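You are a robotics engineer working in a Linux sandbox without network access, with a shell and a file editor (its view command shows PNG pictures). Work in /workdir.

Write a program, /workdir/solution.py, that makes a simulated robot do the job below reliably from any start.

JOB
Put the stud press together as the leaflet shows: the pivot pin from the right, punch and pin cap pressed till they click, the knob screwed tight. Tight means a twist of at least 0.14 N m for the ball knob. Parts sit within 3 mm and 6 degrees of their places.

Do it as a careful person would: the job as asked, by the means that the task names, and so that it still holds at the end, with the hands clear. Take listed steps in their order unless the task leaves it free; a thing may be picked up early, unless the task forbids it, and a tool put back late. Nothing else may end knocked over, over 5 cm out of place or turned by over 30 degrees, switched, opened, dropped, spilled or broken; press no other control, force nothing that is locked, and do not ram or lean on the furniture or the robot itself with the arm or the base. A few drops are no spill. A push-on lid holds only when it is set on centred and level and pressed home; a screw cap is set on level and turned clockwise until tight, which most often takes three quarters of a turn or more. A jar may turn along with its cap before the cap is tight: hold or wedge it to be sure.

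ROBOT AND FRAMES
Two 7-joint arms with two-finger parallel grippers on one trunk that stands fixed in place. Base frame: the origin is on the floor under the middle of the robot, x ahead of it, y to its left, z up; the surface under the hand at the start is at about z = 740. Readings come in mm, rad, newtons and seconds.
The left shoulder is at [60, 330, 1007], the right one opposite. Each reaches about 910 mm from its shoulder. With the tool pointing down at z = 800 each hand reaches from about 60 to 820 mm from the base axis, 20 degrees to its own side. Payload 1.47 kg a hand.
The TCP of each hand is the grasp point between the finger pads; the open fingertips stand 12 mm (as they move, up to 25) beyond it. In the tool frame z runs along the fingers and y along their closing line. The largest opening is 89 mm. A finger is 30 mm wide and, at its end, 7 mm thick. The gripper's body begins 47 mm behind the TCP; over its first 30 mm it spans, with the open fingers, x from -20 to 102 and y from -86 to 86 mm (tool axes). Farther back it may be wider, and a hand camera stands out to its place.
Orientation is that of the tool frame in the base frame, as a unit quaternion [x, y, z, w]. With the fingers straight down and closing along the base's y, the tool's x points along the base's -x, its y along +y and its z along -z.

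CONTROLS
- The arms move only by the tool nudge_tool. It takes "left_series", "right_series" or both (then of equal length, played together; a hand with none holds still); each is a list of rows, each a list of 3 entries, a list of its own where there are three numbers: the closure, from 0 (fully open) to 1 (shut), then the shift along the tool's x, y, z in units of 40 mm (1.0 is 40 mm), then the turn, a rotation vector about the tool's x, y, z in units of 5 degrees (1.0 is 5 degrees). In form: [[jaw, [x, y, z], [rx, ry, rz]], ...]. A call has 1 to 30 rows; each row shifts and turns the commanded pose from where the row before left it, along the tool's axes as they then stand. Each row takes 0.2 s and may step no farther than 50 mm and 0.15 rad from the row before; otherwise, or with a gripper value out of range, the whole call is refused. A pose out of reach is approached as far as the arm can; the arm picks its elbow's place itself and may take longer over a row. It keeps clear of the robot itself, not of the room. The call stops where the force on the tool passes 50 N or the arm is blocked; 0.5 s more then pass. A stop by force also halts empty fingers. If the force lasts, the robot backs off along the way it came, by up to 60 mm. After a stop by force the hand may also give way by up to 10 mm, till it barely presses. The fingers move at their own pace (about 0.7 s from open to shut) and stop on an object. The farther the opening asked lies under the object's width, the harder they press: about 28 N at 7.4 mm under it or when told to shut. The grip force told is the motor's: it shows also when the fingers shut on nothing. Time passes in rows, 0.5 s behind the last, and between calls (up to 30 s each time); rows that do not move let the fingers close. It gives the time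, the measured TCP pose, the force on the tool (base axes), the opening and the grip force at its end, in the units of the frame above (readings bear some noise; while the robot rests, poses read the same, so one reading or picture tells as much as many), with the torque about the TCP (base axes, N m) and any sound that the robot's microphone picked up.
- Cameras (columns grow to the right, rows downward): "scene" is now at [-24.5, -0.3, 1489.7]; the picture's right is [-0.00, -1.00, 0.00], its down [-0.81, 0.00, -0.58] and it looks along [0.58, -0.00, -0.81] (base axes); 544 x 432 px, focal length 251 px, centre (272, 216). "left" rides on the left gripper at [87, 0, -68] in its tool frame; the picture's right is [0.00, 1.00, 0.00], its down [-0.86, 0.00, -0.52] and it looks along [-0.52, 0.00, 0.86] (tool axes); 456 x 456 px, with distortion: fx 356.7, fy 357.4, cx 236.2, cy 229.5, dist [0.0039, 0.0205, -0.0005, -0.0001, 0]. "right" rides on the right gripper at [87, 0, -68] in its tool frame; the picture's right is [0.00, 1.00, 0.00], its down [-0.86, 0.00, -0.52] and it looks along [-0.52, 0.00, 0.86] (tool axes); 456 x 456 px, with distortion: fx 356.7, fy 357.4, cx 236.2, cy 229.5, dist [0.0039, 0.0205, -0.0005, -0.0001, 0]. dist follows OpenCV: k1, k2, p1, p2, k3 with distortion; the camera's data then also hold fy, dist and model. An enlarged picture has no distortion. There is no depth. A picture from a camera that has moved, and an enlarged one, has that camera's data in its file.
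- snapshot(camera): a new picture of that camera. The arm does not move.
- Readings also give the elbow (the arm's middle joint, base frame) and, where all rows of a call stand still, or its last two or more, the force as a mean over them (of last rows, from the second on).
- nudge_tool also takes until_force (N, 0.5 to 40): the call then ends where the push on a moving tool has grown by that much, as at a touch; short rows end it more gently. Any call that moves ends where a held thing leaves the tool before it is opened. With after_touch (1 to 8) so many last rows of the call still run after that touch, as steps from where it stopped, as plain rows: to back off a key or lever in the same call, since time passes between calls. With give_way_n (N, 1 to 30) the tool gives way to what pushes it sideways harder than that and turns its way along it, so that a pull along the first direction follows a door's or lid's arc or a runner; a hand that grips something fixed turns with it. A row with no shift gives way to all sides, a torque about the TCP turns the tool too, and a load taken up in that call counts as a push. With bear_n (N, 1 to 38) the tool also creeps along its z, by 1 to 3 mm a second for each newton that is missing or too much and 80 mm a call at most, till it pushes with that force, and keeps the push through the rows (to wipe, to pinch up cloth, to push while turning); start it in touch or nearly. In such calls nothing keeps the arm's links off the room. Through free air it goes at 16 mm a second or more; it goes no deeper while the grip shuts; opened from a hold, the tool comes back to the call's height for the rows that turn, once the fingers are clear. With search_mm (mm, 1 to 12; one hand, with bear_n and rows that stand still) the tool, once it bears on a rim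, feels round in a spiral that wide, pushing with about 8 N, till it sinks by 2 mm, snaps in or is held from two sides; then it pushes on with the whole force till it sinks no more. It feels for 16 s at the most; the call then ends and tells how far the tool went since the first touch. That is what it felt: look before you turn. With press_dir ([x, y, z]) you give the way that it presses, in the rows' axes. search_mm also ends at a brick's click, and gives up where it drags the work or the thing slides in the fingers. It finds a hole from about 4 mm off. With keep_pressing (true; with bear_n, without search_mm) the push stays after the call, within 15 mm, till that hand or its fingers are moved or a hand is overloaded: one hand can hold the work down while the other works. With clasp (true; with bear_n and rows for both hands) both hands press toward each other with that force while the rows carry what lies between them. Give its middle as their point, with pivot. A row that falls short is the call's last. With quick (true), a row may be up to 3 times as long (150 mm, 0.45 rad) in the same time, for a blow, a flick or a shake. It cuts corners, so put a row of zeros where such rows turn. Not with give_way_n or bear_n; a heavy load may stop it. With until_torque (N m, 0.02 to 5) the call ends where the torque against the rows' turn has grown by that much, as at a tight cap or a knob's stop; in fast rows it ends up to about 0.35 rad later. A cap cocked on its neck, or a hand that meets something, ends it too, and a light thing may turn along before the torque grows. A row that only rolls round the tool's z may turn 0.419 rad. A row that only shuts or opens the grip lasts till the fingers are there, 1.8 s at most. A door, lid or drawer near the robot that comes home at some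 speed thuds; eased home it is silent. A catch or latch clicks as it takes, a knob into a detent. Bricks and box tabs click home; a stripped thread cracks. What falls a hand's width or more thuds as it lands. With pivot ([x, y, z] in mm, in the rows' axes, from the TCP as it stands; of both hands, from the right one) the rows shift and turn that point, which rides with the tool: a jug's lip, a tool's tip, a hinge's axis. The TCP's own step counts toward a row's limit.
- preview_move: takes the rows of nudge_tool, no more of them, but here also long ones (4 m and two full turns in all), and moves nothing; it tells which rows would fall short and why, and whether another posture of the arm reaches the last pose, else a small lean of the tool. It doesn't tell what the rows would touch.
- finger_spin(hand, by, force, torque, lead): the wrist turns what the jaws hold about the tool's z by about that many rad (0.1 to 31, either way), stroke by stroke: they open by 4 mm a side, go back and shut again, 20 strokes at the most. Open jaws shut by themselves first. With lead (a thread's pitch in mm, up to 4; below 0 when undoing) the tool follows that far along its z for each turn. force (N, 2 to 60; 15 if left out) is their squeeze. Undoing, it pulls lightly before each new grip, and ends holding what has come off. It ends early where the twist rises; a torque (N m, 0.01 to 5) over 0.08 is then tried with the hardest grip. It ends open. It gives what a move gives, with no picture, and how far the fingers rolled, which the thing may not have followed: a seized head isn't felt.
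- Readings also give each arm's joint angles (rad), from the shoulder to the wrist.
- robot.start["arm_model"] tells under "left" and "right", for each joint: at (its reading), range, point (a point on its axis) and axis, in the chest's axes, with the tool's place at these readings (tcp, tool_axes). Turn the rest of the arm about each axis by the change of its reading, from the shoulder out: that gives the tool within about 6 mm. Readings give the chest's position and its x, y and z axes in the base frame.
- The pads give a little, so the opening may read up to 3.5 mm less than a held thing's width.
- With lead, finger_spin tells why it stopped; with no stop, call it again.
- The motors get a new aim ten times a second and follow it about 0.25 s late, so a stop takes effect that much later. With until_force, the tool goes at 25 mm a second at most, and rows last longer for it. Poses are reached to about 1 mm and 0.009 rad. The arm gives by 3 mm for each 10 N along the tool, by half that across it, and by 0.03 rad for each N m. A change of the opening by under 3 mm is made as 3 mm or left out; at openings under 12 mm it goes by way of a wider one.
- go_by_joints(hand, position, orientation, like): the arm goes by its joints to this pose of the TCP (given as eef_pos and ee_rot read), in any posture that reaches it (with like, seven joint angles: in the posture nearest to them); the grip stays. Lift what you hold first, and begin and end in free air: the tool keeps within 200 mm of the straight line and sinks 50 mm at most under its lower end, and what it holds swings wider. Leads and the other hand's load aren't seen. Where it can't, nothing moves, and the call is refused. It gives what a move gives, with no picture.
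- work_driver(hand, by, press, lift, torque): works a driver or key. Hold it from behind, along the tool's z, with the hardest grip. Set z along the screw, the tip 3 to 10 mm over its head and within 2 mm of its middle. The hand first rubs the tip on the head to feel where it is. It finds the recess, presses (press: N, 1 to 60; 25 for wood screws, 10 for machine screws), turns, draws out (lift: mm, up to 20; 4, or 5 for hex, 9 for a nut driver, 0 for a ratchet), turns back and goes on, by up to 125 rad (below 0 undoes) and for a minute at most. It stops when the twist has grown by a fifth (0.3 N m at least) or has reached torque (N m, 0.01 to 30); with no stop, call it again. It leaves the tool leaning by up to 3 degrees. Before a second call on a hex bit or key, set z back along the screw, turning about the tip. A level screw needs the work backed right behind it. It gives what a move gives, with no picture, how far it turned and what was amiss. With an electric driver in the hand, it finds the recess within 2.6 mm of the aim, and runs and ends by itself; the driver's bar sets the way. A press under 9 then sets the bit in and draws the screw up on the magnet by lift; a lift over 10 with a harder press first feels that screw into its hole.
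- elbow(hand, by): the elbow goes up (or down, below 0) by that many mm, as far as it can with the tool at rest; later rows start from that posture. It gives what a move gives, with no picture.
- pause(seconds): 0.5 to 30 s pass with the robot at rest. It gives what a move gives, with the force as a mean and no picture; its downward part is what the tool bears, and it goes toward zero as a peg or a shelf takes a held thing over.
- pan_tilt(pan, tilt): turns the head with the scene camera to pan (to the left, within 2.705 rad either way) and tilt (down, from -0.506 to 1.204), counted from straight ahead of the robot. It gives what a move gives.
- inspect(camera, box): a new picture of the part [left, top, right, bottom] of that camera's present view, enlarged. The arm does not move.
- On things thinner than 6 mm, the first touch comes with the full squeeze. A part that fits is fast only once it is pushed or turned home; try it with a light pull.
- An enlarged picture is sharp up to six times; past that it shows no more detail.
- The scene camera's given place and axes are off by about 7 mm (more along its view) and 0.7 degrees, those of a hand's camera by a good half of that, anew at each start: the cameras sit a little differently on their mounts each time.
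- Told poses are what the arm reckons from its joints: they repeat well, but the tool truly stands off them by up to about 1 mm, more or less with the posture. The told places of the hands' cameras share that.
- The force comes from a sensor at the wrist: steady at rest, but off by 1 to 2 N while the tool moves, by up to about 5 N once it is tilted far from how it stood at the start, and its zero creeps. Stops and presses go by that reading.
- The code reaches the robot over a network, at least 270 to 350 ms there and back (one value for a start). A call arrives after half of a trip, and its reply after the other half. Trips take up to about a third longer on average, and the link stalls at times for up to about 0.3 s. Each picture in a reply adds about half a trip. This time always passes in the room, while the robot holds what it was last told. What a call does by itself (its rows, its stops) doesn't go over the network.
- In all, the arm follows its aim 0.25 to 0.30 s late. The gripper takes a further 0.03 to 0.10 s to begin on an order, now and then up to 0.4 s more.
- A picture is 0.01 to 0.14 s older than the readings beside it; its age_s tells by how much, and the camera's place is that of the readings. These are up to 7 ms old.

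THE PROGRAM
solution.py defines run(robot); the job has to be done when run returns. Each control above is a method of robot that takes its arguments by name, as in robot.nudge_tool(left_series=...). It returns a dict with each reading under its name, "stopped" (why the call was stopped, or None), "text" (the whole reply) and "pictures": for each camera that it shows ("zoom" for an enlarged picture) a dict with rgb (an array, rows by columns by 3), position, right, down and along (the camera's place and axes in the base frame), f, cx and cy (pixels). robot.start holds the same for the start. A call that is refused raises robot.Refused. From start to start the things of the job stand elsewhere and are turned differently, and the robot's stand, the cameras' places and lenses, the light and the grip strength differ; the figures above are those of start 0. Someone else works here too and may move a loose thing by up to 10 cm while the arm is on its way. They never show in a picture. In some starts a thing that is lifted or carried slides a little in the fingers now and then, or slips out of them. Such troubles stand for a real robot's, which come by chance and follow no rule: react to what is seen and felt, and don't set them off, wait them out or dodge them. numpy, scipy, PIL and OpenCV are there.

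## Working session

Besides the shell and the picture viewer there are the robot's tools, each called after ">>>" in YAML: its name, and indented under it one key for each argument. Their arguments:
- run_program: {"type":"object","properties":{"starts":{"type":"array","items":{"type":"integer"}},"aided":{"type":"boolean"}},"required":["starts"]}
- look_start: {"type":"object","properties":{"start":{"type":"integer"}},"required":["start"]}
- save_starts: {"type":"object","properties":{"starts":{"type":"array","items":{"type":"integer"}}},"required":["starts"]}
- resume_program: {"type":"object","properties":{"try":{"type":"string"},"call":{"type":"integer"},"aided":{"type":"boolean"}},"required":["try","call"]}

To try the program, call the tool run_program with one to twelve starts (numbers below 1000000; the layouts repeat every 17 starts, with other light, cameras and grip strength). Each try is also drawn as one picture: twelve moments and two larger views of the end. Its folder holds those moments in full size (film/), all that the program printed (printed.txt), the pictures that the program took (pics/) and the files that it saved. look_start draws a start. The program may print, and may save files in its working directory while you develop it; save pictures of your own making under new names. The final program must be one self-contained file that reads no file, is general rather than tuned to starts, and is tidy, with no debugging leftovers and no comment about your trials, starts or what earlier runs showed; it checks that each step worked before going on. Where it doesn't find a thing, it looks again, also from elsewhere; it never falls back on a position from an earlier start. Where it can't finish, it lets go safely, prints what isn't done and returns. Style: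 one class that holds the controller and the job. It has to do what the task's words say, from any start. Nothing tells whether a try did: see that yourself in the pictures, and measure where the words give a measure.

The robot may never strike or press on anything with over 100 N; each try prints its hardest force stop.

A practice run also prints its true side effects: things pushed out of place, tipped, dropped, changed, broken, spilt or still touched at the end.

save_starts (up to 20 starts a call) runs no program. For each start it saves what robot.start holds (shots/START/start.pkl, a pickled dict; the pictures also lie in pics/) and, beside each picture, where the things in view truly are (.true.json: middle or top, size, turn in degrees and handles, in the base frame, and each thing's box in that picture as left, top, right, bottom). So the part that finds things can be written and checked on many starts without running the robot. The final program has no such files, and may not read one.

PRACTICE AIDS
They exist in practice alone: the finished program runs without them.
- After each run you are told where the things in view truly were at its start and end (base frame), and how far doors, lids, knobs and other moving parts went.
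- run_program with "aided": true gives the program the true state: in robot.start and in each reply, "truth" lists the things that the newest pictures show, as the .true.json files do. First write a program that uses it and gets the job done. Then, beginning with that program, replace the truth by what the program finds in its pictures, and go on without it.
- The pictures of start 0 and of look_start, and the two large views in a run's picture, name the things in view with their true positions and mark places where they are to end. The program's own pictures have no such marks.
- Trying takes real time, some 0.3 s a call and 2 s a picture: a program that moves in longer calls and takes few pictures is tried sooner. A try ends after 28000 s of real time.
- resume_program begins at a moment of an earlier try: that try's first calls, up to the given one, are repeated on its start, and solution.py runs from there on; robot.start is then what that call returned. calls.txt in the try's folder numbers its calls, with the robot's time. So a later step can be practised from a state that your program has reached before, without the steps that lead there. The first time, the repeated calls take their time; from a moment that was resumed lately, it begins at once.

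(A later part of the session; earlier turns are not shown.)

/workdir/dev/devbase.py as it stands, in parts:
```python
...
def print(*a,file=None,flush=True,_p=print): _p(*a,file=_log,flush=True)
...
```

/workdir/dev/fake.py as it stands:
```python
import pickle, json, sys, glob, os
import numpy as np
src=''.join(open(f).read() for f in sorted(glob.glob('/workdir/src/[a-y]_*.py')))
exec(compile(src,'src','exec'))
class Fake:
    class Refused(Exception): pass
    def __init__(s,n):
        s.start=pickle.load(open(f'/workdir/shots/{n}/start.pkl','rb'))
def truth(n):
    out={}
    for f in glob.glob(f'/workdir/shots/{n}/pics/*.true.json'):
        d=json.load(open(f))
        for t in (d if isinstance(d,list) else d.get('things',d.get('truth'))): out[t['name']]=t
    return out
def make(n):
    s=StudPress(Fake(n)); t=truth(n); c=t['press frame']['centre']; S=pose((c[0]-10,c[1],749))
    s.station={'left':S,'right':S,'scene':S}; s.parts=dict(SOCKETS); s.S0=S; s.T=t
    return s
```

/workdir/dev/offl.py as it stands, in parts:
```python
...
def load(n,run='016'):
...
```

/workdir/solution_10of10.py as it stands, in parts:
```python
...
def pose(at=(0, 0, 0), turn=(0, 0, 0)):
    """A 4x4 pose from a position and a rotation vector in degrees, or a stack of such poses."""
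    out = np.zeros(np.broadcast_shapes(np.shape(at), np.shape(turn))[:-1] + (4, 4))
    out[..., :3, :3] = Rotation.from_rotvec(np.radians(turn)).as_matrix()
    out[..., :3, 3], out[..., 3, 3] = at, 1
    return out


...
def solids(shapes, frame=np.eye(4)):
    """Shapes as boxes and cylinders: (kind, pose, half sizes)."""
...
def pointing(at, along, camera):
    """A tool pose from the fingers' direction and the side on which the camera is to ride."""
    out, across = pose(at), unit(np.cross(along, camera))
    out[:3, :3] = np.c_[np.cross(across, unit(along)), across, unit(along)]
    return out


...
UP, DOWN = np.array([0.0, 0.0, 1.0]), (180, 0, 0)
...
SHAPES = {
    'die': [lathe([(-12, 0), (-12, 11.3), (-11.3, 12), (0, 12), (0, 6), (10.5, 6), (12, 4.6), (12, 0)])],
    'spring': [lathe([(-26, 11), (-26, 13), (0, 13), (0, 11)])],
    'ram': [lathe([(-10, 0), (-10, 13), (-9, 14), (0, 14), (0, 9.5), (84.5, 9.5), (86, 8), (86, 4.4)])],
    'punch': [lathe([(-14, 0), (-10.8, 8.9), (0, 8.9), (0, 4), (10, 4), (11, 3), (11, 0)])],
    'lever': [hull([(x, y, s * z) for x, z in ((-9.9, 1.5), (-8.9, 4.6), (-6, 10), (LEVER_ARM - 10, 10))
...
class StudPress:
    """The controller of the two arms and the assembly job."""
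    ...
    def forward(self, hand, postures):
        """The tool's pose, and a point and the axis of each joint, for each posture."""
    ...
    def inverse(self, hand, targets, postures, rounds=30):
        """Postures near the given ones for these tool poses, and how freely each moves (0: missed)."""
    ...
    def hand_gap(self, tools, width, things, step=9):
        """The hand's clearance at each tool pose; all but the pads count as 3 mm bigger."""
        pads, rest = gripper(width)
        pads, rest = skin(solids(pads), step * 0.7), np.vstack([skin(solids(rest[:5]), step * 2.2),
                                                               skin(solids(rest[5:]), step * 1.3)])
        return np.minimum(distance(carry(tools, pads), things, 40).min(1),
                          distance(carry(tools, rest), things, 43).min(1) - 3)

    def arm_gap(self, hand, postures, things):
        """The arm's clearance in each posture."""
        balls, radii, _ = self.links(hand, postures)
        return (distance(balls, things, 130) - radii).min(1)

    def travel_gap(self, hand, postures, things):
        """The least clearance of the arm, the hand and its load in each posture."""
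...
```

>>> run_program:
  starts: [103,104,105,106,107]
  aided: true

```text
start 103: the program ran to its end; ended at 1663 s after 891 calls; force stops 0; side effects: none; picture: runs/056_start103/film.png
truly, at the start (base frame, mm): cup die middle [400.0, -185.0, 791.0], turned -90.0 degrees; return spring middle [308.0, 117.0, 762.0], turned -117.0 degrees; press ram middle [399.0, 244.0, 797.0], turned 9.0 degrees; press lever middle [355.0, -98.0, 765.0], turned -108.0 degrees; pivot pin middle [510.0, -185.0, 777.0], turned 90.0 degrees; stud punch middle [455.0, -185.0, 792.0], turned -90.0 degrees; pin cap middle [275.0, 169.0, 747.0], turned 164.0 degrees; ball knob middle [340.0, 177.0, 768.0], turned -152.0 degrees; press frame middle [430.0, 10.0, 857.0], turned -90.0 degrees; press board middle [425.0, 10.0, 765.0], turned -90.0 degrees; yellow t-shirt middle [360.0, -377.0, 766.0], its own corners (two of the hem, then the upper outer ends) [[416.0, -332.0, 760.0], [414.0, -364.0, 745.0], [357.0, -349.0, 745.0], [414.0, -481.0, 745.0]], the middle of its top edge [326.0, -393.0, 748.0], 23% lying open; shirt tray middle [470.0, -385.0, 760.0], turned -90.0 degrees; red t-shirt middle [586.0, -377.0, 767.0], its own corners (two of the hem, then the upper outer ends) [[675.0, -358.0, 746.0], [604.0, -299.0, 759.0], [530.0, -290.0, 755.0], [621.0, -479.0, 745.0]], the middle of its top edge [478.0, -345.0, 758.0], 24% lying open; folded teal t-shirt middle [435.0, 386.0, 770.0], turned -89.0 degrees
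truly, at the end (base frame, mm): return spring middle [420.0, 8.0, 920.0], turned 137.0 degrees; press ram middle [420.0, 8.0, 895.0], turned 35.0 degrees; press lever middle [375.0, 7.0, 958.0], turned -89.0 degrees; pin cap middle [458.0, 31.0, 954.0], turned 0.0 degrees; ball knob middle [293.0, 5.0, 980.0], turned -173.0 degrees; yellow t-shirt middle [360.0, -377.0, 766.0], its own corners (two of the hem, then the upper outer ends) [[416.0, -332.0, 760.0], [414.0, -364.0, 745.0], [357.0, -349.0, 745.0], [414.0, -481.0, 745.0]], the middle of its top edge [326.0, -393.0, 748.0], 23% lying open; folded teal t-shirt middle [435.0, 386.0, 770.0], turned -89.0 degrees; folded teal t-shirt middle [441.0, 392.0, 750.0], turned -91.0 degrees; shirt tray middle [470.0, -385.0, 760.0], turned -90.0 degrees; address label middle [533.0, -635.0, 815.0], turned -90.0 degrees; red t-shirt middle [586.0, -377.0, 767.0], its own corners (two of the hem, then the upper outer ends) [[675.0, -358.0, 746.0], [604.0, -299.0, 759.0], [530.0, -290.0, 755.0], [621.0, -479.0, 745.0]], the middle of its top edge [478.0, -345.0, 758.0], 24% lying open
truly, parts that move: brown mailer left inner wall turns from 90 (shut) to 0 (open) degrees: 0 at the start, 0 to 0 on the way, 0 at the end

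start 104: the program ran to its end; ended at 1314 s after 686 calls; force stops 0; side effects: none; picture: runs/056_start104/film.png
truly, at the start (base frame, mm): cup die middle [400.0, -185.0, 791.0], turned -90.0 degrees; return spring middle [352.0, 231.0, 762.0], turned -166.0 degrees; press ram middle [461.0, 131.0, 797.0], turned -64.0 degrees; press lever middle [500.0, -121.0, 765.0], turned -85.0 degrees; pivot pin middle [510.0, -185.0, 777.0], turned 90.0 degrees; stud punch middle [455.0, -185.0, 792.0], turned -90.0 degrees; pin cap middle [401.0, 187.0, 756.0], turned -108.0 degrees; ball knob middle [304.0, 104.0, 768.0], turned 15.0 degrees; press frame middle [430.0, 10.0, 857.0], turned -90.0 degrees; folded teal t-shirt middle [435.0, 386.0, 770.0], turned -89.0 degrees; folded teal t-shirt middle [441.0, 392.0, 750.0], turned -91.0 degrees; stud press leaflet middle [700.0, 260.0, 873.0], turned -85.0 degrees; press board middle [425.0, 10.0, 765.0], turned -90.0 degrees; yellow t-shirt middle [360.0, -377.0, 766.0], its own corners (two of the hem, then the upper outer ends) [[416.0, -332.0, 760.0], [414.0, -364.0, 745.0], [357.0, -349.0, 745.0], [414.0, -481.0, 745.0]], the middle of its top edge [326.0, -393.0, 748.0], 23% lying open; shirt tray middle [470.0, -385.0, 760.0], turned -90.0 degrees; red t-shirt middle [586.0, -377.0, 767.0], its own corners (two of the hem, then the upper outer ends) [[675.0, -358.0, 746.0], [604.0, -299.0, 759.0], [530.0, -290.0, 755.0], [621.0, -479.0, 745.0]], the middle of its top edge [478.0, -345.0, 758.0], 24% lying open
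truly, at the end (base frame, mm): return spring middle [422.0, 11.0, 920.0], turned 166.0 degrees; press ram middle [421.0, 11.0, 895.0], turned -144.0 degrees; press lever middle [376.0, 12.0, 958.0], turned -91.0 degrees; pivot pin middle [460.0, 9.0, 954.0], turned 180.0 degrees; pin cap middle [460.0, 33.0, 954.0], turned 0.0 degrees; ball knob middle [294.0, 13.0, 980.0], turned 49.0 degrees; yellow t-shirt middle [360.0, -377.0, 766.0], its own corners (two of the hem, then the upper outer ends) [[416.0, -332.0, 760.0], [414.0, -364.0, 745.0], [357.0, -349.0, 745.0], [414.0, -481.0, 745.0]], the middle of its top edge [326.0, -393.0, 748.0], 23% lying open; folded teal t-shirt middle [435.0, 386.0, 770.0], turned -89.0 degrees; folded teal t-shirt middle [441.0, 392.0, 750.0], turned -91.0 degrees; shirt tray middle [470.0, -385.0, 760.0], turned -90.0 degrees; address label middle [533.0, -635.0, 815.0], turned -90.0 degrees; red t-shirt middle [586.0, -377.0, 767.0], its own corners (two of the hem, then the upper outer ends) [[675.0, -358.0, 746.0], [604.0, -299.0, 759.0], [530.0, -290.0, 755.0], [621.0, -479.0, 745.0]], the middle of its top edge [478.0, -345.0, 758.0], 24% lying open
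truly, parts that move: brown mailer left inner wall turns from 90 (shut) to 0 (open) degrees: 0 at the start, 0 to 0 on the way, 0 at the end

start 105: the program ran to its end; ended at 1652 s after 846 calls; force stops 0; side effects: none; picture: runs/056_start105/film.png
truly, at the start (base frame, mm): cup die middle [450.0, -235.0, 791.0], turned -90.0 degrees; return spring middle [347.0, 101.0, 762.0], turned -147.0 degrees; press ram middle [673.0, 196.0, 752.0], turned 105.0 degrees; press lever middle [425.0, -187.0, 765.0], turned 95.0 degrees; pivot pin middle [560.0, -235.0, 777.0], turned 90.0 degrees; stud punch middle [505.0, -235.0, 792.0], turned -90.0 degrees; pin cap middle [430.0, 110.0, 756.0], turned 60.0 degrees; ball knob middle [483.0, 56.0, 768.0], turned -88.0 degrees; press frame middle [480.0, -40.0, 857.0], turned -90.0 degrees; press board middle [475.0, -40.0, 765.0], turned -90.0 degrees; folded teal t-shirt middle [485.0, 336.0, 770.0], turned -89.0 degrees; yellow t-shirt middle [410.0, -427.0, 766.0], its own corners (two of the hem, then the upper outer ends) [[466.0, -382.0, 760.0], [464.0, -414.0, 745.0], [407.0, -399.0, 745.0], [464.0, -531.0, 745.0]], the middle of its top edge [376.0, -443.0, 748.0], 23% lying open; folded teal t-shirt middle [491.0, 342.0, 750.0], turned -91.0 degrees; shirt tray middle [520.0, -435.0, 760.0], turned -90.0 degrees; red t-shirt middle [636.0, -427.0, 767.0], its own corners (two of the hem, then the upper outer ends) [[725.0, -408.0, 746.0], [654.0, -349.0, 759.0], [580.0, -340.0, 755.0], [671.0, -529.0, 745.0]], the middle of its top edge [528.0, -395.0, 758.0], 24% lying open; stud press leaflet middle [826.0, 255.0, 873.0], turned -92.0 degrees
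truly, at the end (base frame, mm): return spring middle [471.0, -41.0, 920.0], turned -136.0 degrees; press ram middle [471.0, -41.0, 895.0], turned -92.0 degrees; press lever middle [426.0, -41.0, 958.0], turned -90.0 degrees; pin cap middle [509.0, -18.0, 954.0], turned 180.0 degrees; ball knob middle [344.0, -41.0, 980.0], turned -27.0 degrees; yellow t-shirt middle [410.0, -427.0, 766.0], its own corners (two of the hem, then the upper outer ends) [[466.0, -382.0, 760.0], [464.0, -414.0, 745.0], [407.0, -399.0, 745.0], [464.0, -531.0, 745.0]], the middle of its top edge [376.0, -443.0, 748.0], 23% lying open; folded teal t-shirt middle [485.0, 336.0, 770.0], turned -89.0 degrees; folded teal t-shirt middle [491.0, 342.0, 750.0], turned -91.0 degrees; shirt tray middle [520.0, -435.0, 760.0], turned -90.0 degrees

start 106: the program ran to its end; ended at 1947 s after 983 calls; force stops 0; side effects: none; picture: runs/056_start106/film.png
truly, at the start (base frame, mm): cup die middle [400.0, -135.0, 791.0], turned -90.0 degrees; return spring middle [301.0, 283.0, 762.0], turned -23.0 degrees; press ram middle [539.0, 207.0, 797.0], turned -136.0 degrees; press lever middle [427.0, -55.0, 765.0], turned -90.0 degrees; pivot pin middle [510.0, -135.0, 777.0], turned 90.0 degrees; stud punch middle [455.0, -135.0, 792.0], turned -90.0 degrees; pin cap middle [415.0, 288.0, 756.0], turned 16.0 degrees; ball knob middle [432.0, 239.0, 768.0], turned 162.0 degrees; press frame middle [430.0, 60.0, 857.0], turned -90.0 degrees; yellow t-shirt middle [360.0, -327.0, 766.0], its own corners (two of the hem, then the upper outer ends) [[416.0, -282.0, 760.0], [414.0, -314.0, 745.0], [357.0, -299.0, 745.0], [414.0, -431.0, 745.0]], the middle of its top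 edge [326.0, -343.0, 748.0], 23% lying open; press board middle [425.0, 60.0, 765.0], turned -90.0 degrees; shirt tray middle [470.0, -335.0, 760.0], turned -90.0 degrees; red t-shirt middle [585.0, -327.0, 767.0], its own corners (two of the hem, then the upper outer ends) [[675.0, -308.0, 746.0], [604.0, -249.0, 759.0], [530.0, -240.0, 755.0], [621.0, -429.0, 745.0]], the middle of its top edge [478.0, -295.0, 758.0], 24% lying open; folded teal t-shirt middle [435.0, 436.0, 770.0], turned -89.0 degrees
truly, at the end (base frame, mm): return spring middle [424.0, 50.0, 920.0], turned -47.0 degrees; press ram middle [424.0, 50.0, 895.0], turned -6.0 degrees; press lever middle [379.0, 48.0, 958.0], turned -86.0 degrees; pivot pin middle [462.0, 52.0, 954.0], turned 3.0 degrees; pin cap middle [461.0, 76.0, 954.0], turned -177.0 degrees; ball knob middle [297.0, 43.0, 980.0], turned 96.0 degrees; folded teal t-shirt middle [435.0, 436.0, 770.0], turned -89.0 degrees; yellow t-shirt middle [360.0, -327.0, 766.0], its own corners (two of the hem, then the upper outer ends) [[416.0, -282.0, 760.0], [414.0, -314.0, 745.0], [357.0, -299.0, 745.0], [414.0, -431.0, 745.0]], the middle of its top edge [326.0, -343.0, 748.0], 23% lying open; folded teal t-shirt middle [441.0, 442.0, 750.0], turned -91.0 degrees; address label middle [533.0, -585.0, 815.0], turned -90.0 degrees; shirt tray middle [470.0, -335.0, 760.0], turned -90.0 degrees; brown mailer left inner wall middle [365.0, -631.0, 741.0], turned to 0.0 degrees (shut 90.0, open 0.0); red t-shirt middle [585.0, -327.0, 767.0], its own corners (two of the hem, then the upper outer ends) [[675.0, -308.0, 746.0], [604.0, -249.0, 759.0], [530.0, -240.0, 755.0], [621.0, -429.0, 745.0]], the middle of its top edge [478.0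, -295.0, 758.0], 24% lying open; label feeder middle [576.0, -585.0, 777.0], turned -90.0 degrees
truly, parts that move: brown mailer left inner wall turns from 90 (shut) to 0 (open) degrees: 0 at the start, 0 to 0 on the way, 0 at the end

start 107: the program ran to its end; ended at 1622 s after 827 calls; force stops 0; side effects: none; picture: runs/056_start107/film.png
truly, at the start (base frame, mm): cup die middle [500.0, -135.0, 791.0], turned -90.0 degrees; return spring middle [617.0, 296.0, 762.0], turned -26.0 degrees; press ram middle [406.0, 234.0, 797.0], turned -177.0 degrees; press lever middle [630.0, -67.0, 765.0], turned -106.0 degrees; pivot pin middle [610.0, -135.0, 777.0], turned 90.0 degrees; stud punch middle [555.0, -135.0, 792.0], turned -90.0 degrees; pin cap middle [507.0, 214.0, 756.0], turned 178.0 degrees; ball knob middle [419.0, 161.0, 768.0], turned -39.0 degrees; press frame middle [530.0, 60.0, 857.0], turned -90.0 degrees; folded teal t-shirt middle [535.0, 436.0, 770.0], turned -89.0 degrees; press board middle [525.0, 60.0, 765.0], turned -90.0 degrees; yellow t-shirt middle [460.0, -327.0, 766.0], its own corners (two of the hem, then the upper outer ends) [[516.0, -282.0, 760.0], [514.0, -314.0, 745.0], [457.0, -299.0, 745.0], [514.0, -431.0, 745.0]], the middle of its top edge [426.0, -343.0, 748.0], 23% lying open; folded teal t-shirt middle [541.0, 442.0, 750.0], turned -91.0 degrees
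truly, at the end (base frame, mm): return spring middle [521.0, 57.0, 920.0], turned -70.0 degrees; press ram middle [521.0, 57.0, 895.0], turned 11.0 degrees; press lever middle [476.0, 56.0, 958.0], turned -89.0 degrees; pin cap middle [559.0, 80.0, 954.0], turned -179.0 degrees; ball knob middle [394.0, 55.0, 980.0], turned -61.0 degrees; yellow t-shirt middle [460.0, -327.0, 766.0], its own corners (two of the hem, then the upper outer ends) [[516.0, -282.0, 760.0], [514.0, -314.0, 745.0], [457.0, -299.0, 745.0], [514.0, -431.0, 745.0]], the middle of its top edge [426.0, -343.0, 748.0], 23% lying open; folded teal t-shirt middle [535.0, 436.0, 770.0], turned -89.0 degrees; folded teal t-shirt middle [541.0, 442.0, 750.0], turned -91.0 degrees; shirt tray middle [570.0, -335.0, 760.0], turned -90.0 degrees
truly, parts that move: brown mailer left inner wall turns from 90 (shut) to 0 (open) degrees: 0 at the start, 0 to 0 on the way, 0 at the end
```

```bash
cd /workdir; for d in runs/056_*; do echo == $d; grep -n "^At the\|^While\|stands a\|put together\|Not fitted\|DROP" $d/log.txt | cut -c1-110; done
```

```text
== runs/056_start103
1:TO DROP ['pin', np.str_('spring'), np.str_('die')]
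83:DROPPED die [-12.0, -153.0, 170.0]
89:At the die: the die slipped out.
160:At the die: no hand can take the die.
271:DROPPED spring [-83.0, 92.0, 86.0]
277:At the spring: the spring slipped out.
597:DROPPED pin [-7.0, -163.0, 131.0]
603:At the lever: the pin slipped out.
981:The knob stands a twist of 0.23 N m.
992:The stud press is put together.
== runs/056_start104
1:TO DROP ['pin', np.str_('lever'), np.str_('knob')]
371:DROPPED pin [-19.0, -152.0, 130.0]
377:At the lever: the pin slipped out.
414:DROPPED lever [97.0, 111.0, 130.0]
421:At the lever: the lever slipped out.
502:At the lever: the lever is no longer where it was.
765:The knob stands a twist of 0.24 N m.
776:The stud press is put together.
== runs/056_start105
1:TO DROP ['pin', np.str_('cap'), np.str_('ram')]
187:DROPPED ram [30.0, 167.0, 97.0]
193:At the ram: the ram slipped out.
463:DROPPED pin [-14.0, -131.0, 131.0]
469:At the lever: the pin slipped out.
746:DROPPED cap [-70.0, 162.0, 40.0]
752:At the cap: the cap slipped out.
932:The knob stands a twist of 0.43 N m.
943:The stud press is put together.
== runs/056_start106
1:TO DROP ['pin', np.str_('cap'), np.str_('lever')]
327:DROPPED lever [89.0, -118.0, 93.0]
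333:At the lever: the lever slipped out.
438:DROPPED pin [-30.0, -127.0, 139.0]
444:At the lever: the pin slipped out.
533:At the lever: the lever is no longer where it was.
585:At the lever: no hand can take the lever.
743:DROPPED cap [-103.0, 93.0, 186.0]
750:At the cap: the cap slipped out.
805:At the cap: no hand can take the cap.
869:At the cap: no hand can take the cap.
925:At the cap: no hand can take the cap.
1086:The knob stands a twist of 0.22 N m.
1097:The stud press is put together.
== runs/056_start107
1:TO DROP ['pin', np.str_('die'), np.str_('ram')]
87:DROPPED die [-38.0, -124.0, 100.0]
93:At the die: the die slipped out.
486:DROPPED pin [-1.0, -128.0, 132.0]
492:At the lever: the pin slipped out.
912:The knob stands a twist of 0.21 N m.
921:The stud press is put together.
```

```bash
cd /workdir; grep -c crack runs/05*/log.txt | grep -v ":0"; sed -n 918,933p runs/056_start105/log.txt | cut -c1-330; echo; grep -n " frame " runs/056_start106/log.txt | cut -c1-100; grep -n "twist of" runs/0[45]*/log.txt runs/05*/printed.txt | sed 's/.*twist of //' | sort | uniq -c | tr '\n' ' '
```

```text
#822 t1517 nudge r [-126.2, -1.2, 248.5] w 49.1 F [0.3, -0.8, -0.3]  [0.4, -0.2, 0.3, 2.2, 0.1, 1.2, 0.7] 
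#823 t1548 finge r [-126.4, -0.2, 252.8] w 48.5 F [0.2, -0.6, -0.6] {'by': 8, 'force': 20, 'torque': 0.2, 'lead': 1.25} [0.2, -0.3, 0.6, 2.2, 0.2, 1.2, 2.4] fingers rolled: 7.994 | strokes: 4
#824 t1553 nudge r [-126.2, -1.3, 247.0] w 48.5 F [0.4, -0.4, -0.5]  [0.4, -0.3, 0.4, 2.2, 0.1, 1.2, 0.7] 
#825 t1585 finge r [-126.2, 1.1, 251.9] w 49.1 F [0.1, -0.4, -0.4] {'by': 8, 'force': 20, 'torque': 0.2, 'lead': 1.25} [0.1, -0.3, 0.6, 2.2, 0.2, 1.2, 2.4] fingers rolled: 7.994 | strokes: 4
#826 t1590 nudge r [-126.3, -1.7, 247.8] w 48.8 F [0.2, -0.6, -0.4]  [0.4, -0.3, 0.4, 2.2, 0.1, 1.2, 0.7] 
#827 t1627 finge r [-127.3, 0.2, 251.8] w 50.0 F [0.4, -0.4, -0.1] {'by': 8, 'force': 20, 'torque': 0.2, 'lead': 1.25} [0.4, -0.3, 0.4, 2.2, 0.1, 1.2, 0.3] fingers rolled: 5.463 | strokes: 5 | stopped: the twist at the wrist rose to the torque asked for
#828 t1629 nudge r [-125.8, -1.5, 247.7] w 50.0 F [0.1, -0.0, -0.3]  [0.4, -0.3, 0.4, 2.2, 0.1, 1.2, 0.7] 
#829 t1631 nudge r [-126.1, -1.5, 247.7] w 33.7 F [0.1, -0.4, -0.2]  [0.4, -0.3, 0.4, 2.2, 0.1, 1.2, 0.7] 
#830 t1632 nudge r [-126.1, -1.5, 247.7] w 33.7 F [0.0, -0.4, -0.2]  [0.4, -0.3, 0.4, 2.2, 0.1, 1.2, 0.7] 
#831 t1634 nudge r [-126.1, -1.2, 247.7] w 33.7 F [0.3, 0.4, -0.3]  [0.4, -0.3, 0.4, 2.2, 0.1, 1.2, 0.7] 
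#832 t1635 nudge r [-126.1, -1.0, 247.7] w 33.7 F [0.3, 0.7, -0.5]  [0.4, -0.3, 0.4, 2.2, 0.1, 1.2, 0.7] 
#833 t1637 nudge r [-126.4, -0.7, 247.6] w 33.7 F [0.4, 0.6, -0.4]  [0.4, -0.3, 0.4, 2.2, 0.1, 1.2, 0.7] 
#834 t1638 nudge r [-126.5, -0.7, 247.7] w 33.7 F [1.2, 2.0, -0.5]  [0.4, -0.3, 0.4, 2.2, 0.1, 1.2, 0.7] 
#835 t1640 nudge r [-126.4, -1.7, 247.7] w 47.9 F [0.4, -0.4, -0.5]  [0.3, -0.3, 0.4, 2.2, 0.1, 1.2, 0.7] 
The knob stands a twist of 0.43 N m.
#836 t1641 nudge r [-126.3, -2.4, 298.0] w 47.9 F [0.2, -0.3, -0.4]  [0.3, -0.3, 0.4, 2.1, 0.1, 1.3, 0.7] 

60:  M1 frame s at [-0.2, -0.1, 0.0] ax [-0.0, 0.0, 1.0] d [-0.2, -0.1, 0.0] 0.0 r-f 0.0 ev [0.73] s
119:  M11 frame s at [-0.1, -0.0, 0.0] ax [-0.0, -0.0, 1.0] d [0.0, 0.0, 0.0] 0.0 r-f 0.0 ev [0.76] 
160:  M16 frame s at [-0.2, -0.0, 0.0] ax [0.0, -0.0, 1.0] d [-0.0, 0.0, -0.0] 0.0 r-f 0.0 ev [0.79]
220:  M22 frame s at [-0.1, -0.0, 0.0] ax [0.0, -0.0, 1.0] d [0.0, 0.0, 0.0] 0.0 r-f 0.0 ev [0.76] s
310:  M28 frame s at [-0.8, -1.2, -0.0] ax [-0.0, 0.0, 1.0] d [-0.6, -1.0, -0.0] 0.0 r-f 0.0 ev [0.8
332:  M30 frame s at [-1.2, -6.6, -0.0] ax [-0.0, -0.0, 1.0] d [-0.5, -4.9, 0.0] 0.0 r-f 0.0 ev [1.0
340:  M31 frame s at [-0.7, -1.1, -0.0] ax [-0.0, 0.0, 1.0] d [0.5, 5.0, -0.0] 0.0 r-f 0.0 ev [0.83]
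443:  M39 frame s at [-0.7, -1.1, -0.0] ax [-0.0, 0.0, 1.0] d [0.0, 0.1, 0.0] 0.0 r-f 0.0 ev [0.8] s
457:  M40 frame s at [-0.7, -1.2, -0.0] ax [-0.0, 0.0, 1.0] d [-0.0, -0.1, 0.0] 0.0 r-f 0.0 ev [0.79
538:  M46 frame s at [-0.8, -1.1, -0.0] ax [-0.0, 0.0, 1.0] d [-0.0, 0.0, -0.0] 0.0 r-f 0.0 ev [0.82
592:  M49 frame s at [-0.7, -1.2, -0.0] ax [-0.0, 0.0, 1.0] d [0.0, -0.1, 0.0] 0.0 r-f 0.0 ev [0.81]
730:  M61 frame s at [-0.7, -0.9, -0.0] ax [-0.0, 0.0, 1.0] d [0.1, 0.3, -0.0] 0.0 r-f 0.0 ev [0.8] 
749:  M63 frame s at [-0.7, -0.9, -0.0] ax [-0.0, 0.0, 1.0] d [0.0, 0.0, 0.0] 0.0 r-f 0.0 ev [0.83] 
756:  M64 frame s at [-0.6, -1.0, -0.0] ax [-0.0, 0.0, 1.0] d [0.0, -0.0, 0.0] 0.0 r-f 0.0 ev [0.83]
814:  M67 frame s at [-0.7, -0.9, -0.0] ax [-0.0, 0.0, 1.0] d [-0.1, 0.1, 0.0] 0.0 r-f 0.0 ev [0.82]
878:  M70 frame s at [-0.6, -1.0, -0.0] ax [-0.0, 0.0, 1.0] d [0.1, -0.1, -0.0] 0.0 r-f 0.0 ev [0.84
932:  M73 frame s at [3.3, -9.4, -0.0] ax [-0.0, 0.0, 1.0] d [3.7, -7.1, -0.0] 0.0 r-f 0.0 ev [0.79]
1035:  M80 frame s at [3.4, -9.2, -0.0] ax [-0.0, 0.0, 1.0] d [0.1, 0.2, -0.0] 0.0 r-f 0.0 ev [0.83]
      2 0.21 N m.       3 0.22 N m.       6 0.23 N m.       8 0.24 N m.       3 0.25 N m.       2 0.26 N m.       1 0.27 N m.       1 0.32 N m.       1 0.43 N m. 
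```

```bash
cd /workdir; grep -n " lever " runs/056_start104/log.txt | sed -n 4,14p | cut -c1-230; echo; grep -n " lever " runs/056_start106/log.txt | sed -n 7,22p | cut -c1-230
```

```text
346:  M31 lever srl at [37.3, 0.6, 234.5] ax [-0.003, -0.008, -1.0] d [0.2, 0.0, 0.4] 0.6 r-f 0.1 ev [0.05, 0.28, 0.27] sh [0.62, 0.87, 0.86] ('true', [-46.0, 1.0, 240.0], 1)
353:  M32 lever srl at [4.6, 0.7, 207.5] ax [-0.001, 0.001, -1.0] d [0.1, -0.1, -0.0] 0.2 r-f 0.3 ev [0.01, 0.2, 0.31] sh [0.32, 0.75, 0.83] ('true', [-79.0, 1.0, 213.0], 1)
358:  M33 lever srl at [37.3, 0.8, 207.2] ax [-0.002, -0.002, -1.0] d [-0.5, -0.0, -0.2] 0.2 r-f 0.3 ev [0.04, 0.17, 0.31] sh [0.34, 0.77, 0.84] ('true', [-46.0, 1.0, 213.0], 1)
414:DROPPED lever [97.0, 111.0, 130.0]
421:At the lever: the lever slipped out.
463:  M40 lever sllrr at [95.8, 106.5, 14.5] ax [0.033, 0.005, -0.999] d [0.0, 0.0, 0.0] 0.0 r-f 0.0 ev [0.3, 0.41, 0.41, 0.05, 0.04] sh  ('true', [13.0, 119.0, 19.0], 2)
501:  M43 lever l at [92.2, 87.0, 17.2] ax [0.042, 0.006, -0.999] d [1.3, 0.2, -0.1] 0.7 r-f 1.2 ev [-0.07] sh [0.28] ('true', [-41.0, 145.0, 16.0], 0)
502:At the lever: the lever is no longer where it was.
545:  M45 lever sllrr at [41.5, 135.7, 10.3] ax [0.012, 0.026, -1.0] d [0.0, 0.0, 0.0] 0.0 r-f 0.0 ev [0.39, 0.46, 0.45, -0.0, 0.03] sh  ('true', [-41.0, 145.0, 16.0], 0)
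553:  M46 lever l at [41.0, 134.9, 10.0] ax [0.001, 0.001, -1.0] d [-0.9, -0.2, -0.1] 0.1 r-f 0.3 ev [0.39] sh [0.87] ('true', [-41.0, 145.0, 16.0], 0)
568:  M47 lever srl at [38.4, 1.8, 254.9] ax [0.0, 0.029, -1.0] d [0.7, 1.0, 0.1] 1.6 r-f 0.5 ev [0.02, 0.36, 0.28] sh [0.53, 0.86, 0.84] ('true', [-44.0, 2.0, 260.0], 0)

406:  M34 lever srl at [37.2, -0.0, 254.3] ax [-0.004, -0.046, -0.999] d [0.2, 1.0, -0.1] 2.5 r-f 0.7 ev [0.04, 0.23, 0.23] sh [0.66, 0.58, 0.89] ('true', [-46.0, 0.0, 261.0], 0)
411:  M35 lever srl at [36.4, -0.8, 235.4] ax [0.002, 0.003, -1.0] d [-0.2, 0.1, 0.5] 0.5 r-f 0.2 ev [0.05, 0.18, 0.21] sh [0.61, 0.8, 0.91] ('true', [-47.0, -1.0, 241.0], 3)
418:  M36 lever srl at [4.3, -1.0, 207.8] ax [0.002, 0.009, -1.0] d [-0.1, 0.1, -0.0] 0.5 r-f 0.2 ev [0.07, 0.23, 0.24] sh [0.56, 0.74, 0.94] ('true', [-79.0, -2.0, 213.0], 2)
425:  M37 lever srl at [37.4, -1.0, 208.6] ax [0.001, 0.012, -1.0] d [0.1, 0.0, 0.0] 0.8 r-f 0.9 ev [0.13, 0.08, 0.19] sh [0.72, 0.7, 0.9] ('true', [-46.0, -2.0, 214.0], 1)
532:  M45 lever l at [-107.0, -100.9, 10.0] ax [0.007, 0.0, -1.0] d [0.4, 0.0, 0.1] 0.1 r-f 0.4 ev [-0.15] sh [0.4] ('true', [21.0, -160.0, 16.0], 0)
533:At the lever: the lever is no longer where it was.
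574:  M47 lever sllrr at [-61.7, -161.9, 11.0] ax [-0.005, -0.037, -0.999] d [0.0, 0.0, 0.0] 0.0 r-f 0.0 ev [0.42, 0.02, -0.0, 0.57, 0.51] sh  ('true', [21.0, -160.0, 16.0], 0)
582:  M48 lever r at [-62.9, -161.6, 10.0] ax [-0.001, -0.005, -1.0] d [-0.5, -0.2, -0.1] 0.3 r-f 0.7 ev [0.2] sh [0.85] ('true', [21.0, -160.0, 16.0], 0)
628:  M50 lever sllrr at [-159.8, -180.8, 12.7] ax [-0.023, 0.004, -1.0] d [0.0, 0.0, 0.0] 0.0 r-f 0.0 ev [0.3, -0.0, -0.0, 0.44, 0.3] sh  ('true', [-78.0, -173.0, 16.0], 0)
635:  M51 lever l at [-160.4, -181.4, 9.8] ax [0.002, -0.002, -1.0] d [-0.3, -0.2, -0.1] 0.2 r-f 0.5 ev [0.41] sh [0.91] ('true', [-78.0, -173.0, 16.0], 0)
655:  M52 lever srl at [38.7, -0.4, 254.6] ax [-0.0, -0.042, -0.999] d [1.4, 0.7, 0.2] 2.5 r-f 0.2 ev [0.04, 0.25, 0.22] sh [0.72, 0.71, 0.89] ('true', [-44.0, 0.0, 260.0], 0)
660:  M53 lever srl at [37.1, -1.0, 235.3] ax [0.006, 0.007, -1.0] d [0.0, 0.4, 0.1] 0.4 r-f 0.4 ev [0.06, 0.17, 0.2] sh [0.55, 0.78, 0.89] ('true', [-46.0, -2.0, 240.0], 2)
667:  M54 lever srl at [4.3, -0.5, 207.8] ax [0.003, 0.004, -1.0] d [0.3, 0.3, 0.1] 0.4 r-f 0.2 ev [0.08, 0.21, 0.24] sh [0.59, 0.77, 0.97] ('true', [-79.0, -1.0, 213.0], 2)
672:  M55 lever srl at [37.5, -0.9, 207.5] ax [0.002, 0.015, -1.0] d [-0.3, -0.4, -0.7] 0.8 r-f 0.3 ev [0.1, 0.11, 0.14] sh [0.74, 0.77, 0.9] ('true', [-46.0, -1.0, 213.0], 2)
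718:  M60 lever srl at [37.3, -0.1, 205.1] ax [0.018, 0.005, -1.0] d [0.3, 0.8, -1.3] 1.0 r-f 0.3 ev [0.26, 0.18, 0.47] sh [0.82, 0.81, 0.88] ('true', [-46.0, -1.0, 209.0], 1)
719:CHECKPOINT lever 643 1618 cpu 248 MB 748
```

```bash
cd /workdir; sed -n 912,932p runs/056_start106/log.txt | cut -c1-260; cat > solution.py <<'EOF'
import numpy as np
def run(robot):
    r=robot.nudge_tool(right_series=[[1,[0,0,0],[0,0,0]]]*6); t0=np.array(r['right_ft_torque']); print('w',r['right_grip_width'])
    out=[]
    for i in range(30):
        r=robot.nudge_tool(right_series=[[1,[0,0,0],[0,0,0.1 if i<20 else 0.4]]]+[[1,[0,0,0],[0,0,0]]]*2)
        out.append(round(float((r['right_ft_torque']-t0)[2]),2))
        if 'crack' in r['text'] or 'sound' in r['text'] or r['stopped']: out.append(r['text'].split('\n')[-1][:100])
    print(out)
EOF
```

```text
#822 t1489 go_by r [-46.8, -396.3, 388.0] w 12.0 F [0.4, -0.0, 0.3]  ('dq', 0.02, [1.5, -1.1, -0.7, 2.0, -0.7, 2.0, -1.5]) 
#823 t1491 go_by r [-77.3, -483.3, 372.8] w 12.0 F [0.3, 0.3, -0.1]  ('dq', 0.04, [1.5, -1.3, -0.7, 2.0, -0.8, 2.2, -2.4]) 
  M71 cap sllrr at [-161.4, -16.6, -0.9] ax [0.991, 0.131, -0.041] d [0.0, 0.0, 0.0] 0.0 r-f 0.0 ev [0.4, 0.52, 0.58, 0.61, 0.55] sh  ('true', [-169.0, -18.0, 0.0], 89)
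#824 t1505 nudge r [-77.2, -483.0, 372.9] w 0.0 F [0.2, 0.3, 0.0]   
#825 t1508 go_by r [-251.3, -40.4, 88.9] w 0.0 F [0.8, 0.4, 0.1]  ('dq', 0.07, [1.8, -0.1, -0.6, 2.5, 0.0, 0.7, -2.1]) 
#826 inspect scene
#827 t1510 go_by r [-179.2, -47.2, 74.1] w 0.0 F [0.3, -0.1, 0.5]  ('dq', 0.12, [1.7, -0.0, -0.6, 2.5, -0.0, 0.6, -2.0]) 
#828 inspect scene
#829 inspect right
#830 inspect right
  M72 cap r at [-160.9, -16.0, -0.2] ax [0.994, 0.112, -0.008] d [0.4, 0.8, 0.0] 0.4 r-f 0.1 ev [0.63] sh [0.99] ('true', [-169.0, -18.0, 0.0], 89)
#831 t1516 nudge r [-179.2, -46.2, 19.4] w 0.0 F [-0.1, 0.6, 0.3] {'until_force': 5}  
#832 t1522 nudge r [-179.3, 59.0, 19.0] w 0.0 F [0.7, 0.3, 0.3] {'until_force': 6}  
At the cap: no hand can take the cap.
#833 t1524 nudge r [-179.5, 59.8, 19.0] w 12.0 F [0.5, 0.2, 0.3]   
#834 t1526 nudge r [-179.5, 60.2, 63.8] w 12.0 F [0.7, -0.0, 0.1] {'until_force': 12}  
#835 t1529 nudge l [-75.9, 360.7, 419.7] w 12.0 F [0.6, 0.3, -0.4] {'until_force': 12}  
#836 t1532 go_by r [-112.3, -115.3, 333.8] w 12.0 F [0.8, -0.3, 0.3]  ('dq', 0.05, [1.6, -0.5, -0.6, 2.1, -0.2, 1.4, -2.3]) 
#837 t1534 go_by r [-76.5, -483.8, 373.5] w 12.0 F [0.3, -0.3, -0.1]  ('dq', 0.04, [1.5, -1.3, -0.7, 2.0, -0.8, 2.2, -2.4]) 
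#838 inspect scene
  M73 frame s at [3.3, -9.4, -0.0] ax [-0.0, 0.0, 1.0] d [3.7, -7.1, -0.0] 0.0 r-f 0.0 ev [0.79] sh  ('true', [13.0, -8.0, 108.0], 0)
```

>>> resume_program:
  try: "056_start105"
  call: 828
  aided: true

```text
start 105: the program ran to its end; ended at 1557 s after 31 calls; force stops 0; side effects: none; picture: runs/057_start105/film.png
truly, at the start (base frame, mm): cup die middle [450.0, -235.0, 791.0], turned -90.0 degrees; return spring middle [347.0, 101.0, 762.0], turned -147.0 degrees; press ram middle [673.0, 196.0, 752.0], turned 105.0 degrees; press lever middle [425.0, -187.0, 765.0], turned 95.0 degrees; pivot pin middle [560.0, -235.0, 777.0], turned 90.0 degrees; stud punch middle [505.0, -235.0, 792.0], turned -90.0 degrees; pin cap middle [430.0, 110.0, 756.0], turned 60.0 degrees; ball knob middle [483.0, 56.0, 768.0], turned -88.0 degrees; press frame middle [480.0, -40.0, 857.0], turned -90.0 degrees; press board middle [475.0, -40.0, 765.0], turned -90.0 degrees; folded teal t-shirt middle [485.0, 336.0, 770.0], turned -89.0 degrees; yellow t-shirt middle [410.0, -427.0, 766.0], its own corners (two of the hem, then the upper outer ends) [[466.0, -382.0, 760.0], [464.0, -414.0, 745.0], [407.0, -399.0, 745.0], [464.0, -531.0, 745.0]], the middle of its top edge [376.0, -443.0, 748.0], 23% lying open; folded teal t-shirt middle [491.0, 342.0, 750.0], turned -91.0 degrees; shirt tray middle [520.0, -435.0, 760.0], turned -90.0 degrees; red t-shirt middle [636.0, -427.0, 767.0], its own corners (two of the hem, then the upper outer ends) [[725.0, -408.0, 746.0], [654.0, -349.0, 759.0], [580.0, -340.0, 755.0], [671.0, -529.0, 745.0]], the middle of its top edge [528.0, -395.0, 758.0], 24% lying open; stud press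 leaflet middle [826.0, 255.0, 873.0], turned -92.0 degrees
truly, at the end (base frame, mm): cup die middle [471.0, -40.0, 801.0], turned -130.0 degrees; return spring middle [471.0, -40.0, 920.0], turned -135.0 degrees; press ram middle [471.0, -40.0, 895.0], turned -98.0 degrees; press lever middle [408.0, -40.0, 861.0], turned -93.0 degrees; stud punch middle [471.0, -40.0, 845.0], turned -68.0 degrees; pin cap middle [383.0, 135.0, 756.0], turned 76.0 degrees; ball knob middle [344.0, -46.0, 765.0], turned 74.0 degrees; press frame middle [481.0, -40.0, 857.0], turned -90.0 degrees; press board middle [475.0, -40.0, 765.0], turned -90.0 degrees; folded teal t-shirt middle [485.0, 336.0, 770.0], turned -89.0 degrees; folded teal t-shirt middle [491.0, 342.0, 750.0], turned -91.0 degrees; yellow t-shirt middle [410.0, -427.0, 766.0], its own corners (two of the hem, then the upper outer ends) [[466.0, -382.0, 760.0], [464.0, -414.0, 745.0], [407.0, -399.0, 745.0], [464.0, -531.0, 745.0]], the middle of its top edge [376.0, -443.0, 748.0], 23% lying open
w 0.0
[0.0, 0.01, 0.0, -0.01, 0.0, 0.0, 0.0, 0.0, 0.01, 0.0, 0.0, 0.0, 0.0, 0.0, 0.0, -0.01, 0.0, 0.0, 0.0, 0.0, 0.0, 0.0, -0.01, 0.0, 0.0, 0.0, 0.0, 0.0, 0.0, 0.0]
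```

```bash
cd /workdir; tail -22 runs/054_start1010/calls.txt | tr '\n' ';'; sed -i 's/right_/left_/g' solution.py; cat > /tmp/t2.py <<'EOF'
exec(open('/workdir/dev/offl.py').read())
d=pickle.load(open('runs/056_start106/s_lever.pkl','rb'))
r=Fake(0); r.start.update({k:d['read'][k] for k in('arm_model','chest axes','chest position')})
s=StudPress(r); s.__dict__.update({k:v for k,v in d.items() if k not in('plain','views')}); s.read['right_grip_width']=0
q=np.array([1.7,0,-0.6,2.5,0,0.6,-2.0]); T=s.forward('right',q[None])[0][0]; print(T.round(2))
x=T[:3,0]; yaw=np.round(np.degrees(np.arctan2(x[1],x[0]))/15)*15; print(yaw)
lev=solids(SHAPES['lever'],s.parts['lever'])
for p in [(-179.2,-47,74),(-179.2,-46,19),(-179.2,-20,19),(-179.2,0,19),(-179.2,20,19),(-179.2,40,19),(-179.2,59,19),(-179.2,60,64)]:
    T=pointing(p,-UP,pose(turn=UP*yaw)[:3,0]); q=s.inverse('right',T[None],q[None])[0][0]
    print(p,q.round(2),'arm',s.arm_gap('right',q[None],lev).round(1),'hand',s.hand_gap(T[None],0,lev).round(1))
q2=np.array([1.6,-0.5,-0.6,2.1,-0.2,1.4,-2.3]); W=np.linspace(q,q2,12); print(s.travel_gap('right',W,lev).round(), s.forward('right',W)[0][:,:3,3].round()[::2].tolist())
EOF
python /tmp/t2.py
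```

```text
455 816.0 s finger_spin;456 820.9 s nudge_tool;457 851.6 s finger_spin;458 856.4 s nudge_tool;459 886.4 s finger_spin;460 891.2 s nudge_tool;461 918.1 s finger_spin;462 922.3 s nudge_tool;463 923.7 s nudge_tool;464 925.1 s nudge_tool;465 926.5 s nudge_tool;466 928.0 s nudge_tool;467 929.4 s nudge_tool;468 930.6 s nudge_tool;469 932.0 s nudge_tool;470 932.3 s inspect;471 932.7 s inspect;472 933.2 s inspect;473 936.0 s go_by_joints;474 937.9 s go_by_joints;475 939.8 s go_by_joints;476 941.7 s go_by_joints;[[  -1.      0.04    0.02 -175.92]
 [   0.04    1.      0.04  -27.2 ]
 [  -0.02    0.04   -1.     79.88]
 [   0.      0.      0.      1.  ]]
180.0
(-179.2, -47, 74) [ 1.69 -0.02 -0.61  2.53 -0.02  0.63 -2.04] arm [32.9] hand [-0.1]
(-179.2, -46, 19) [ 1.69  0.17 -0.58  2.55  0.21  0.46 -2.21] arm [10.] hand [5.8]
(-179.2, -20, 19) [ 1.69  0.24 -0.54  2.46  0.26  0.49 -2.22] arm [-3.3] hand [5.2]
(-179.2, 0, 19) [ 1.68  0.29 -0.52  2.39  0.29  0.52 -2.22] arm [-6.5] hand [5.2]
(-179.2, 20, 19) [ 1.68  0.33 -0.5   2.32  0.31  0.55 -2.21] arm [-2.2] hand [5.3]
(-179.2, 40, 19) [ 1.67  0.38 -0.49  2.25  0.32  0.58 -2.21] arm [8.1] hand [5.7]
(-179.2, 59, 19) [ 1.67  0.42 -0.47  2.18  0.34  0.61 -2.2 ] arm [21.5] hand [6.]
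(-179.2, 60, 64) [ 1.71  0.32 -0.54  2.17  0.25  0.71 -2.14] arm [37.6] hand [1.6]
[ 2. -4. -9.  1.  8.  5.  0.  7. 33. 40. 40. 40.] [[-179.0, 60.0, 64.0], [-174.0, 53.0, 122.0], [-165.0, 35.0, 178.0], [-154.0, 6.0, 230.0], [-141.0, -31.0, 277.0], [-127.0, -76.0, 318.0]]
```

```bash
cd /workdir && cp solution.py dev/twist_stub.py && cp solution_10of10.py solution.py && wc solution.py src/*.py && cat dev/final.sh && diff -r src src_10of10 && echo same && cat dev/twist_stub.py
```

```text
  1845  12809 103318 solution.py
   422   3330  22329 src/a_geom.py
   356   2279  19339 src/b_arm.py
   466   3425  29246 src/c_eye.py
   597   3772  32359 src/d_job.py
     4      3     45 src/z_run.py
  3690  25618 206636 total
#!/bin/bash
# the final, self-contained program
cd /workdir; cat src/[a-z]_*.py > solution.py; python3 -m py_compile solution.py
same
import numpy as np
def run(robot):
    r=robot.nudge_tool(left_series=[[1,[0,0,0],[0,0,0]]]*6); t0=np.array(r['left_ft_torque']); print('w',r['left_grip_width'])
    out=[]
    for i in range(30):
        r=robot.nudge_tool(left_series=[[1,[0,0,0],[0,0,0.1 if i<20 else 0.4]]]+[[1,[0,0,0],[0,0,0]]]*2)
        out.append(round(float((r['left_ft_torque']-t0)[2]),2))
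        if 'crack' in r['text'] or 'sound' in r['text'] or r['stopped']: out.append(r['text'].split('\n')[-1][:100])
    print(out)
```

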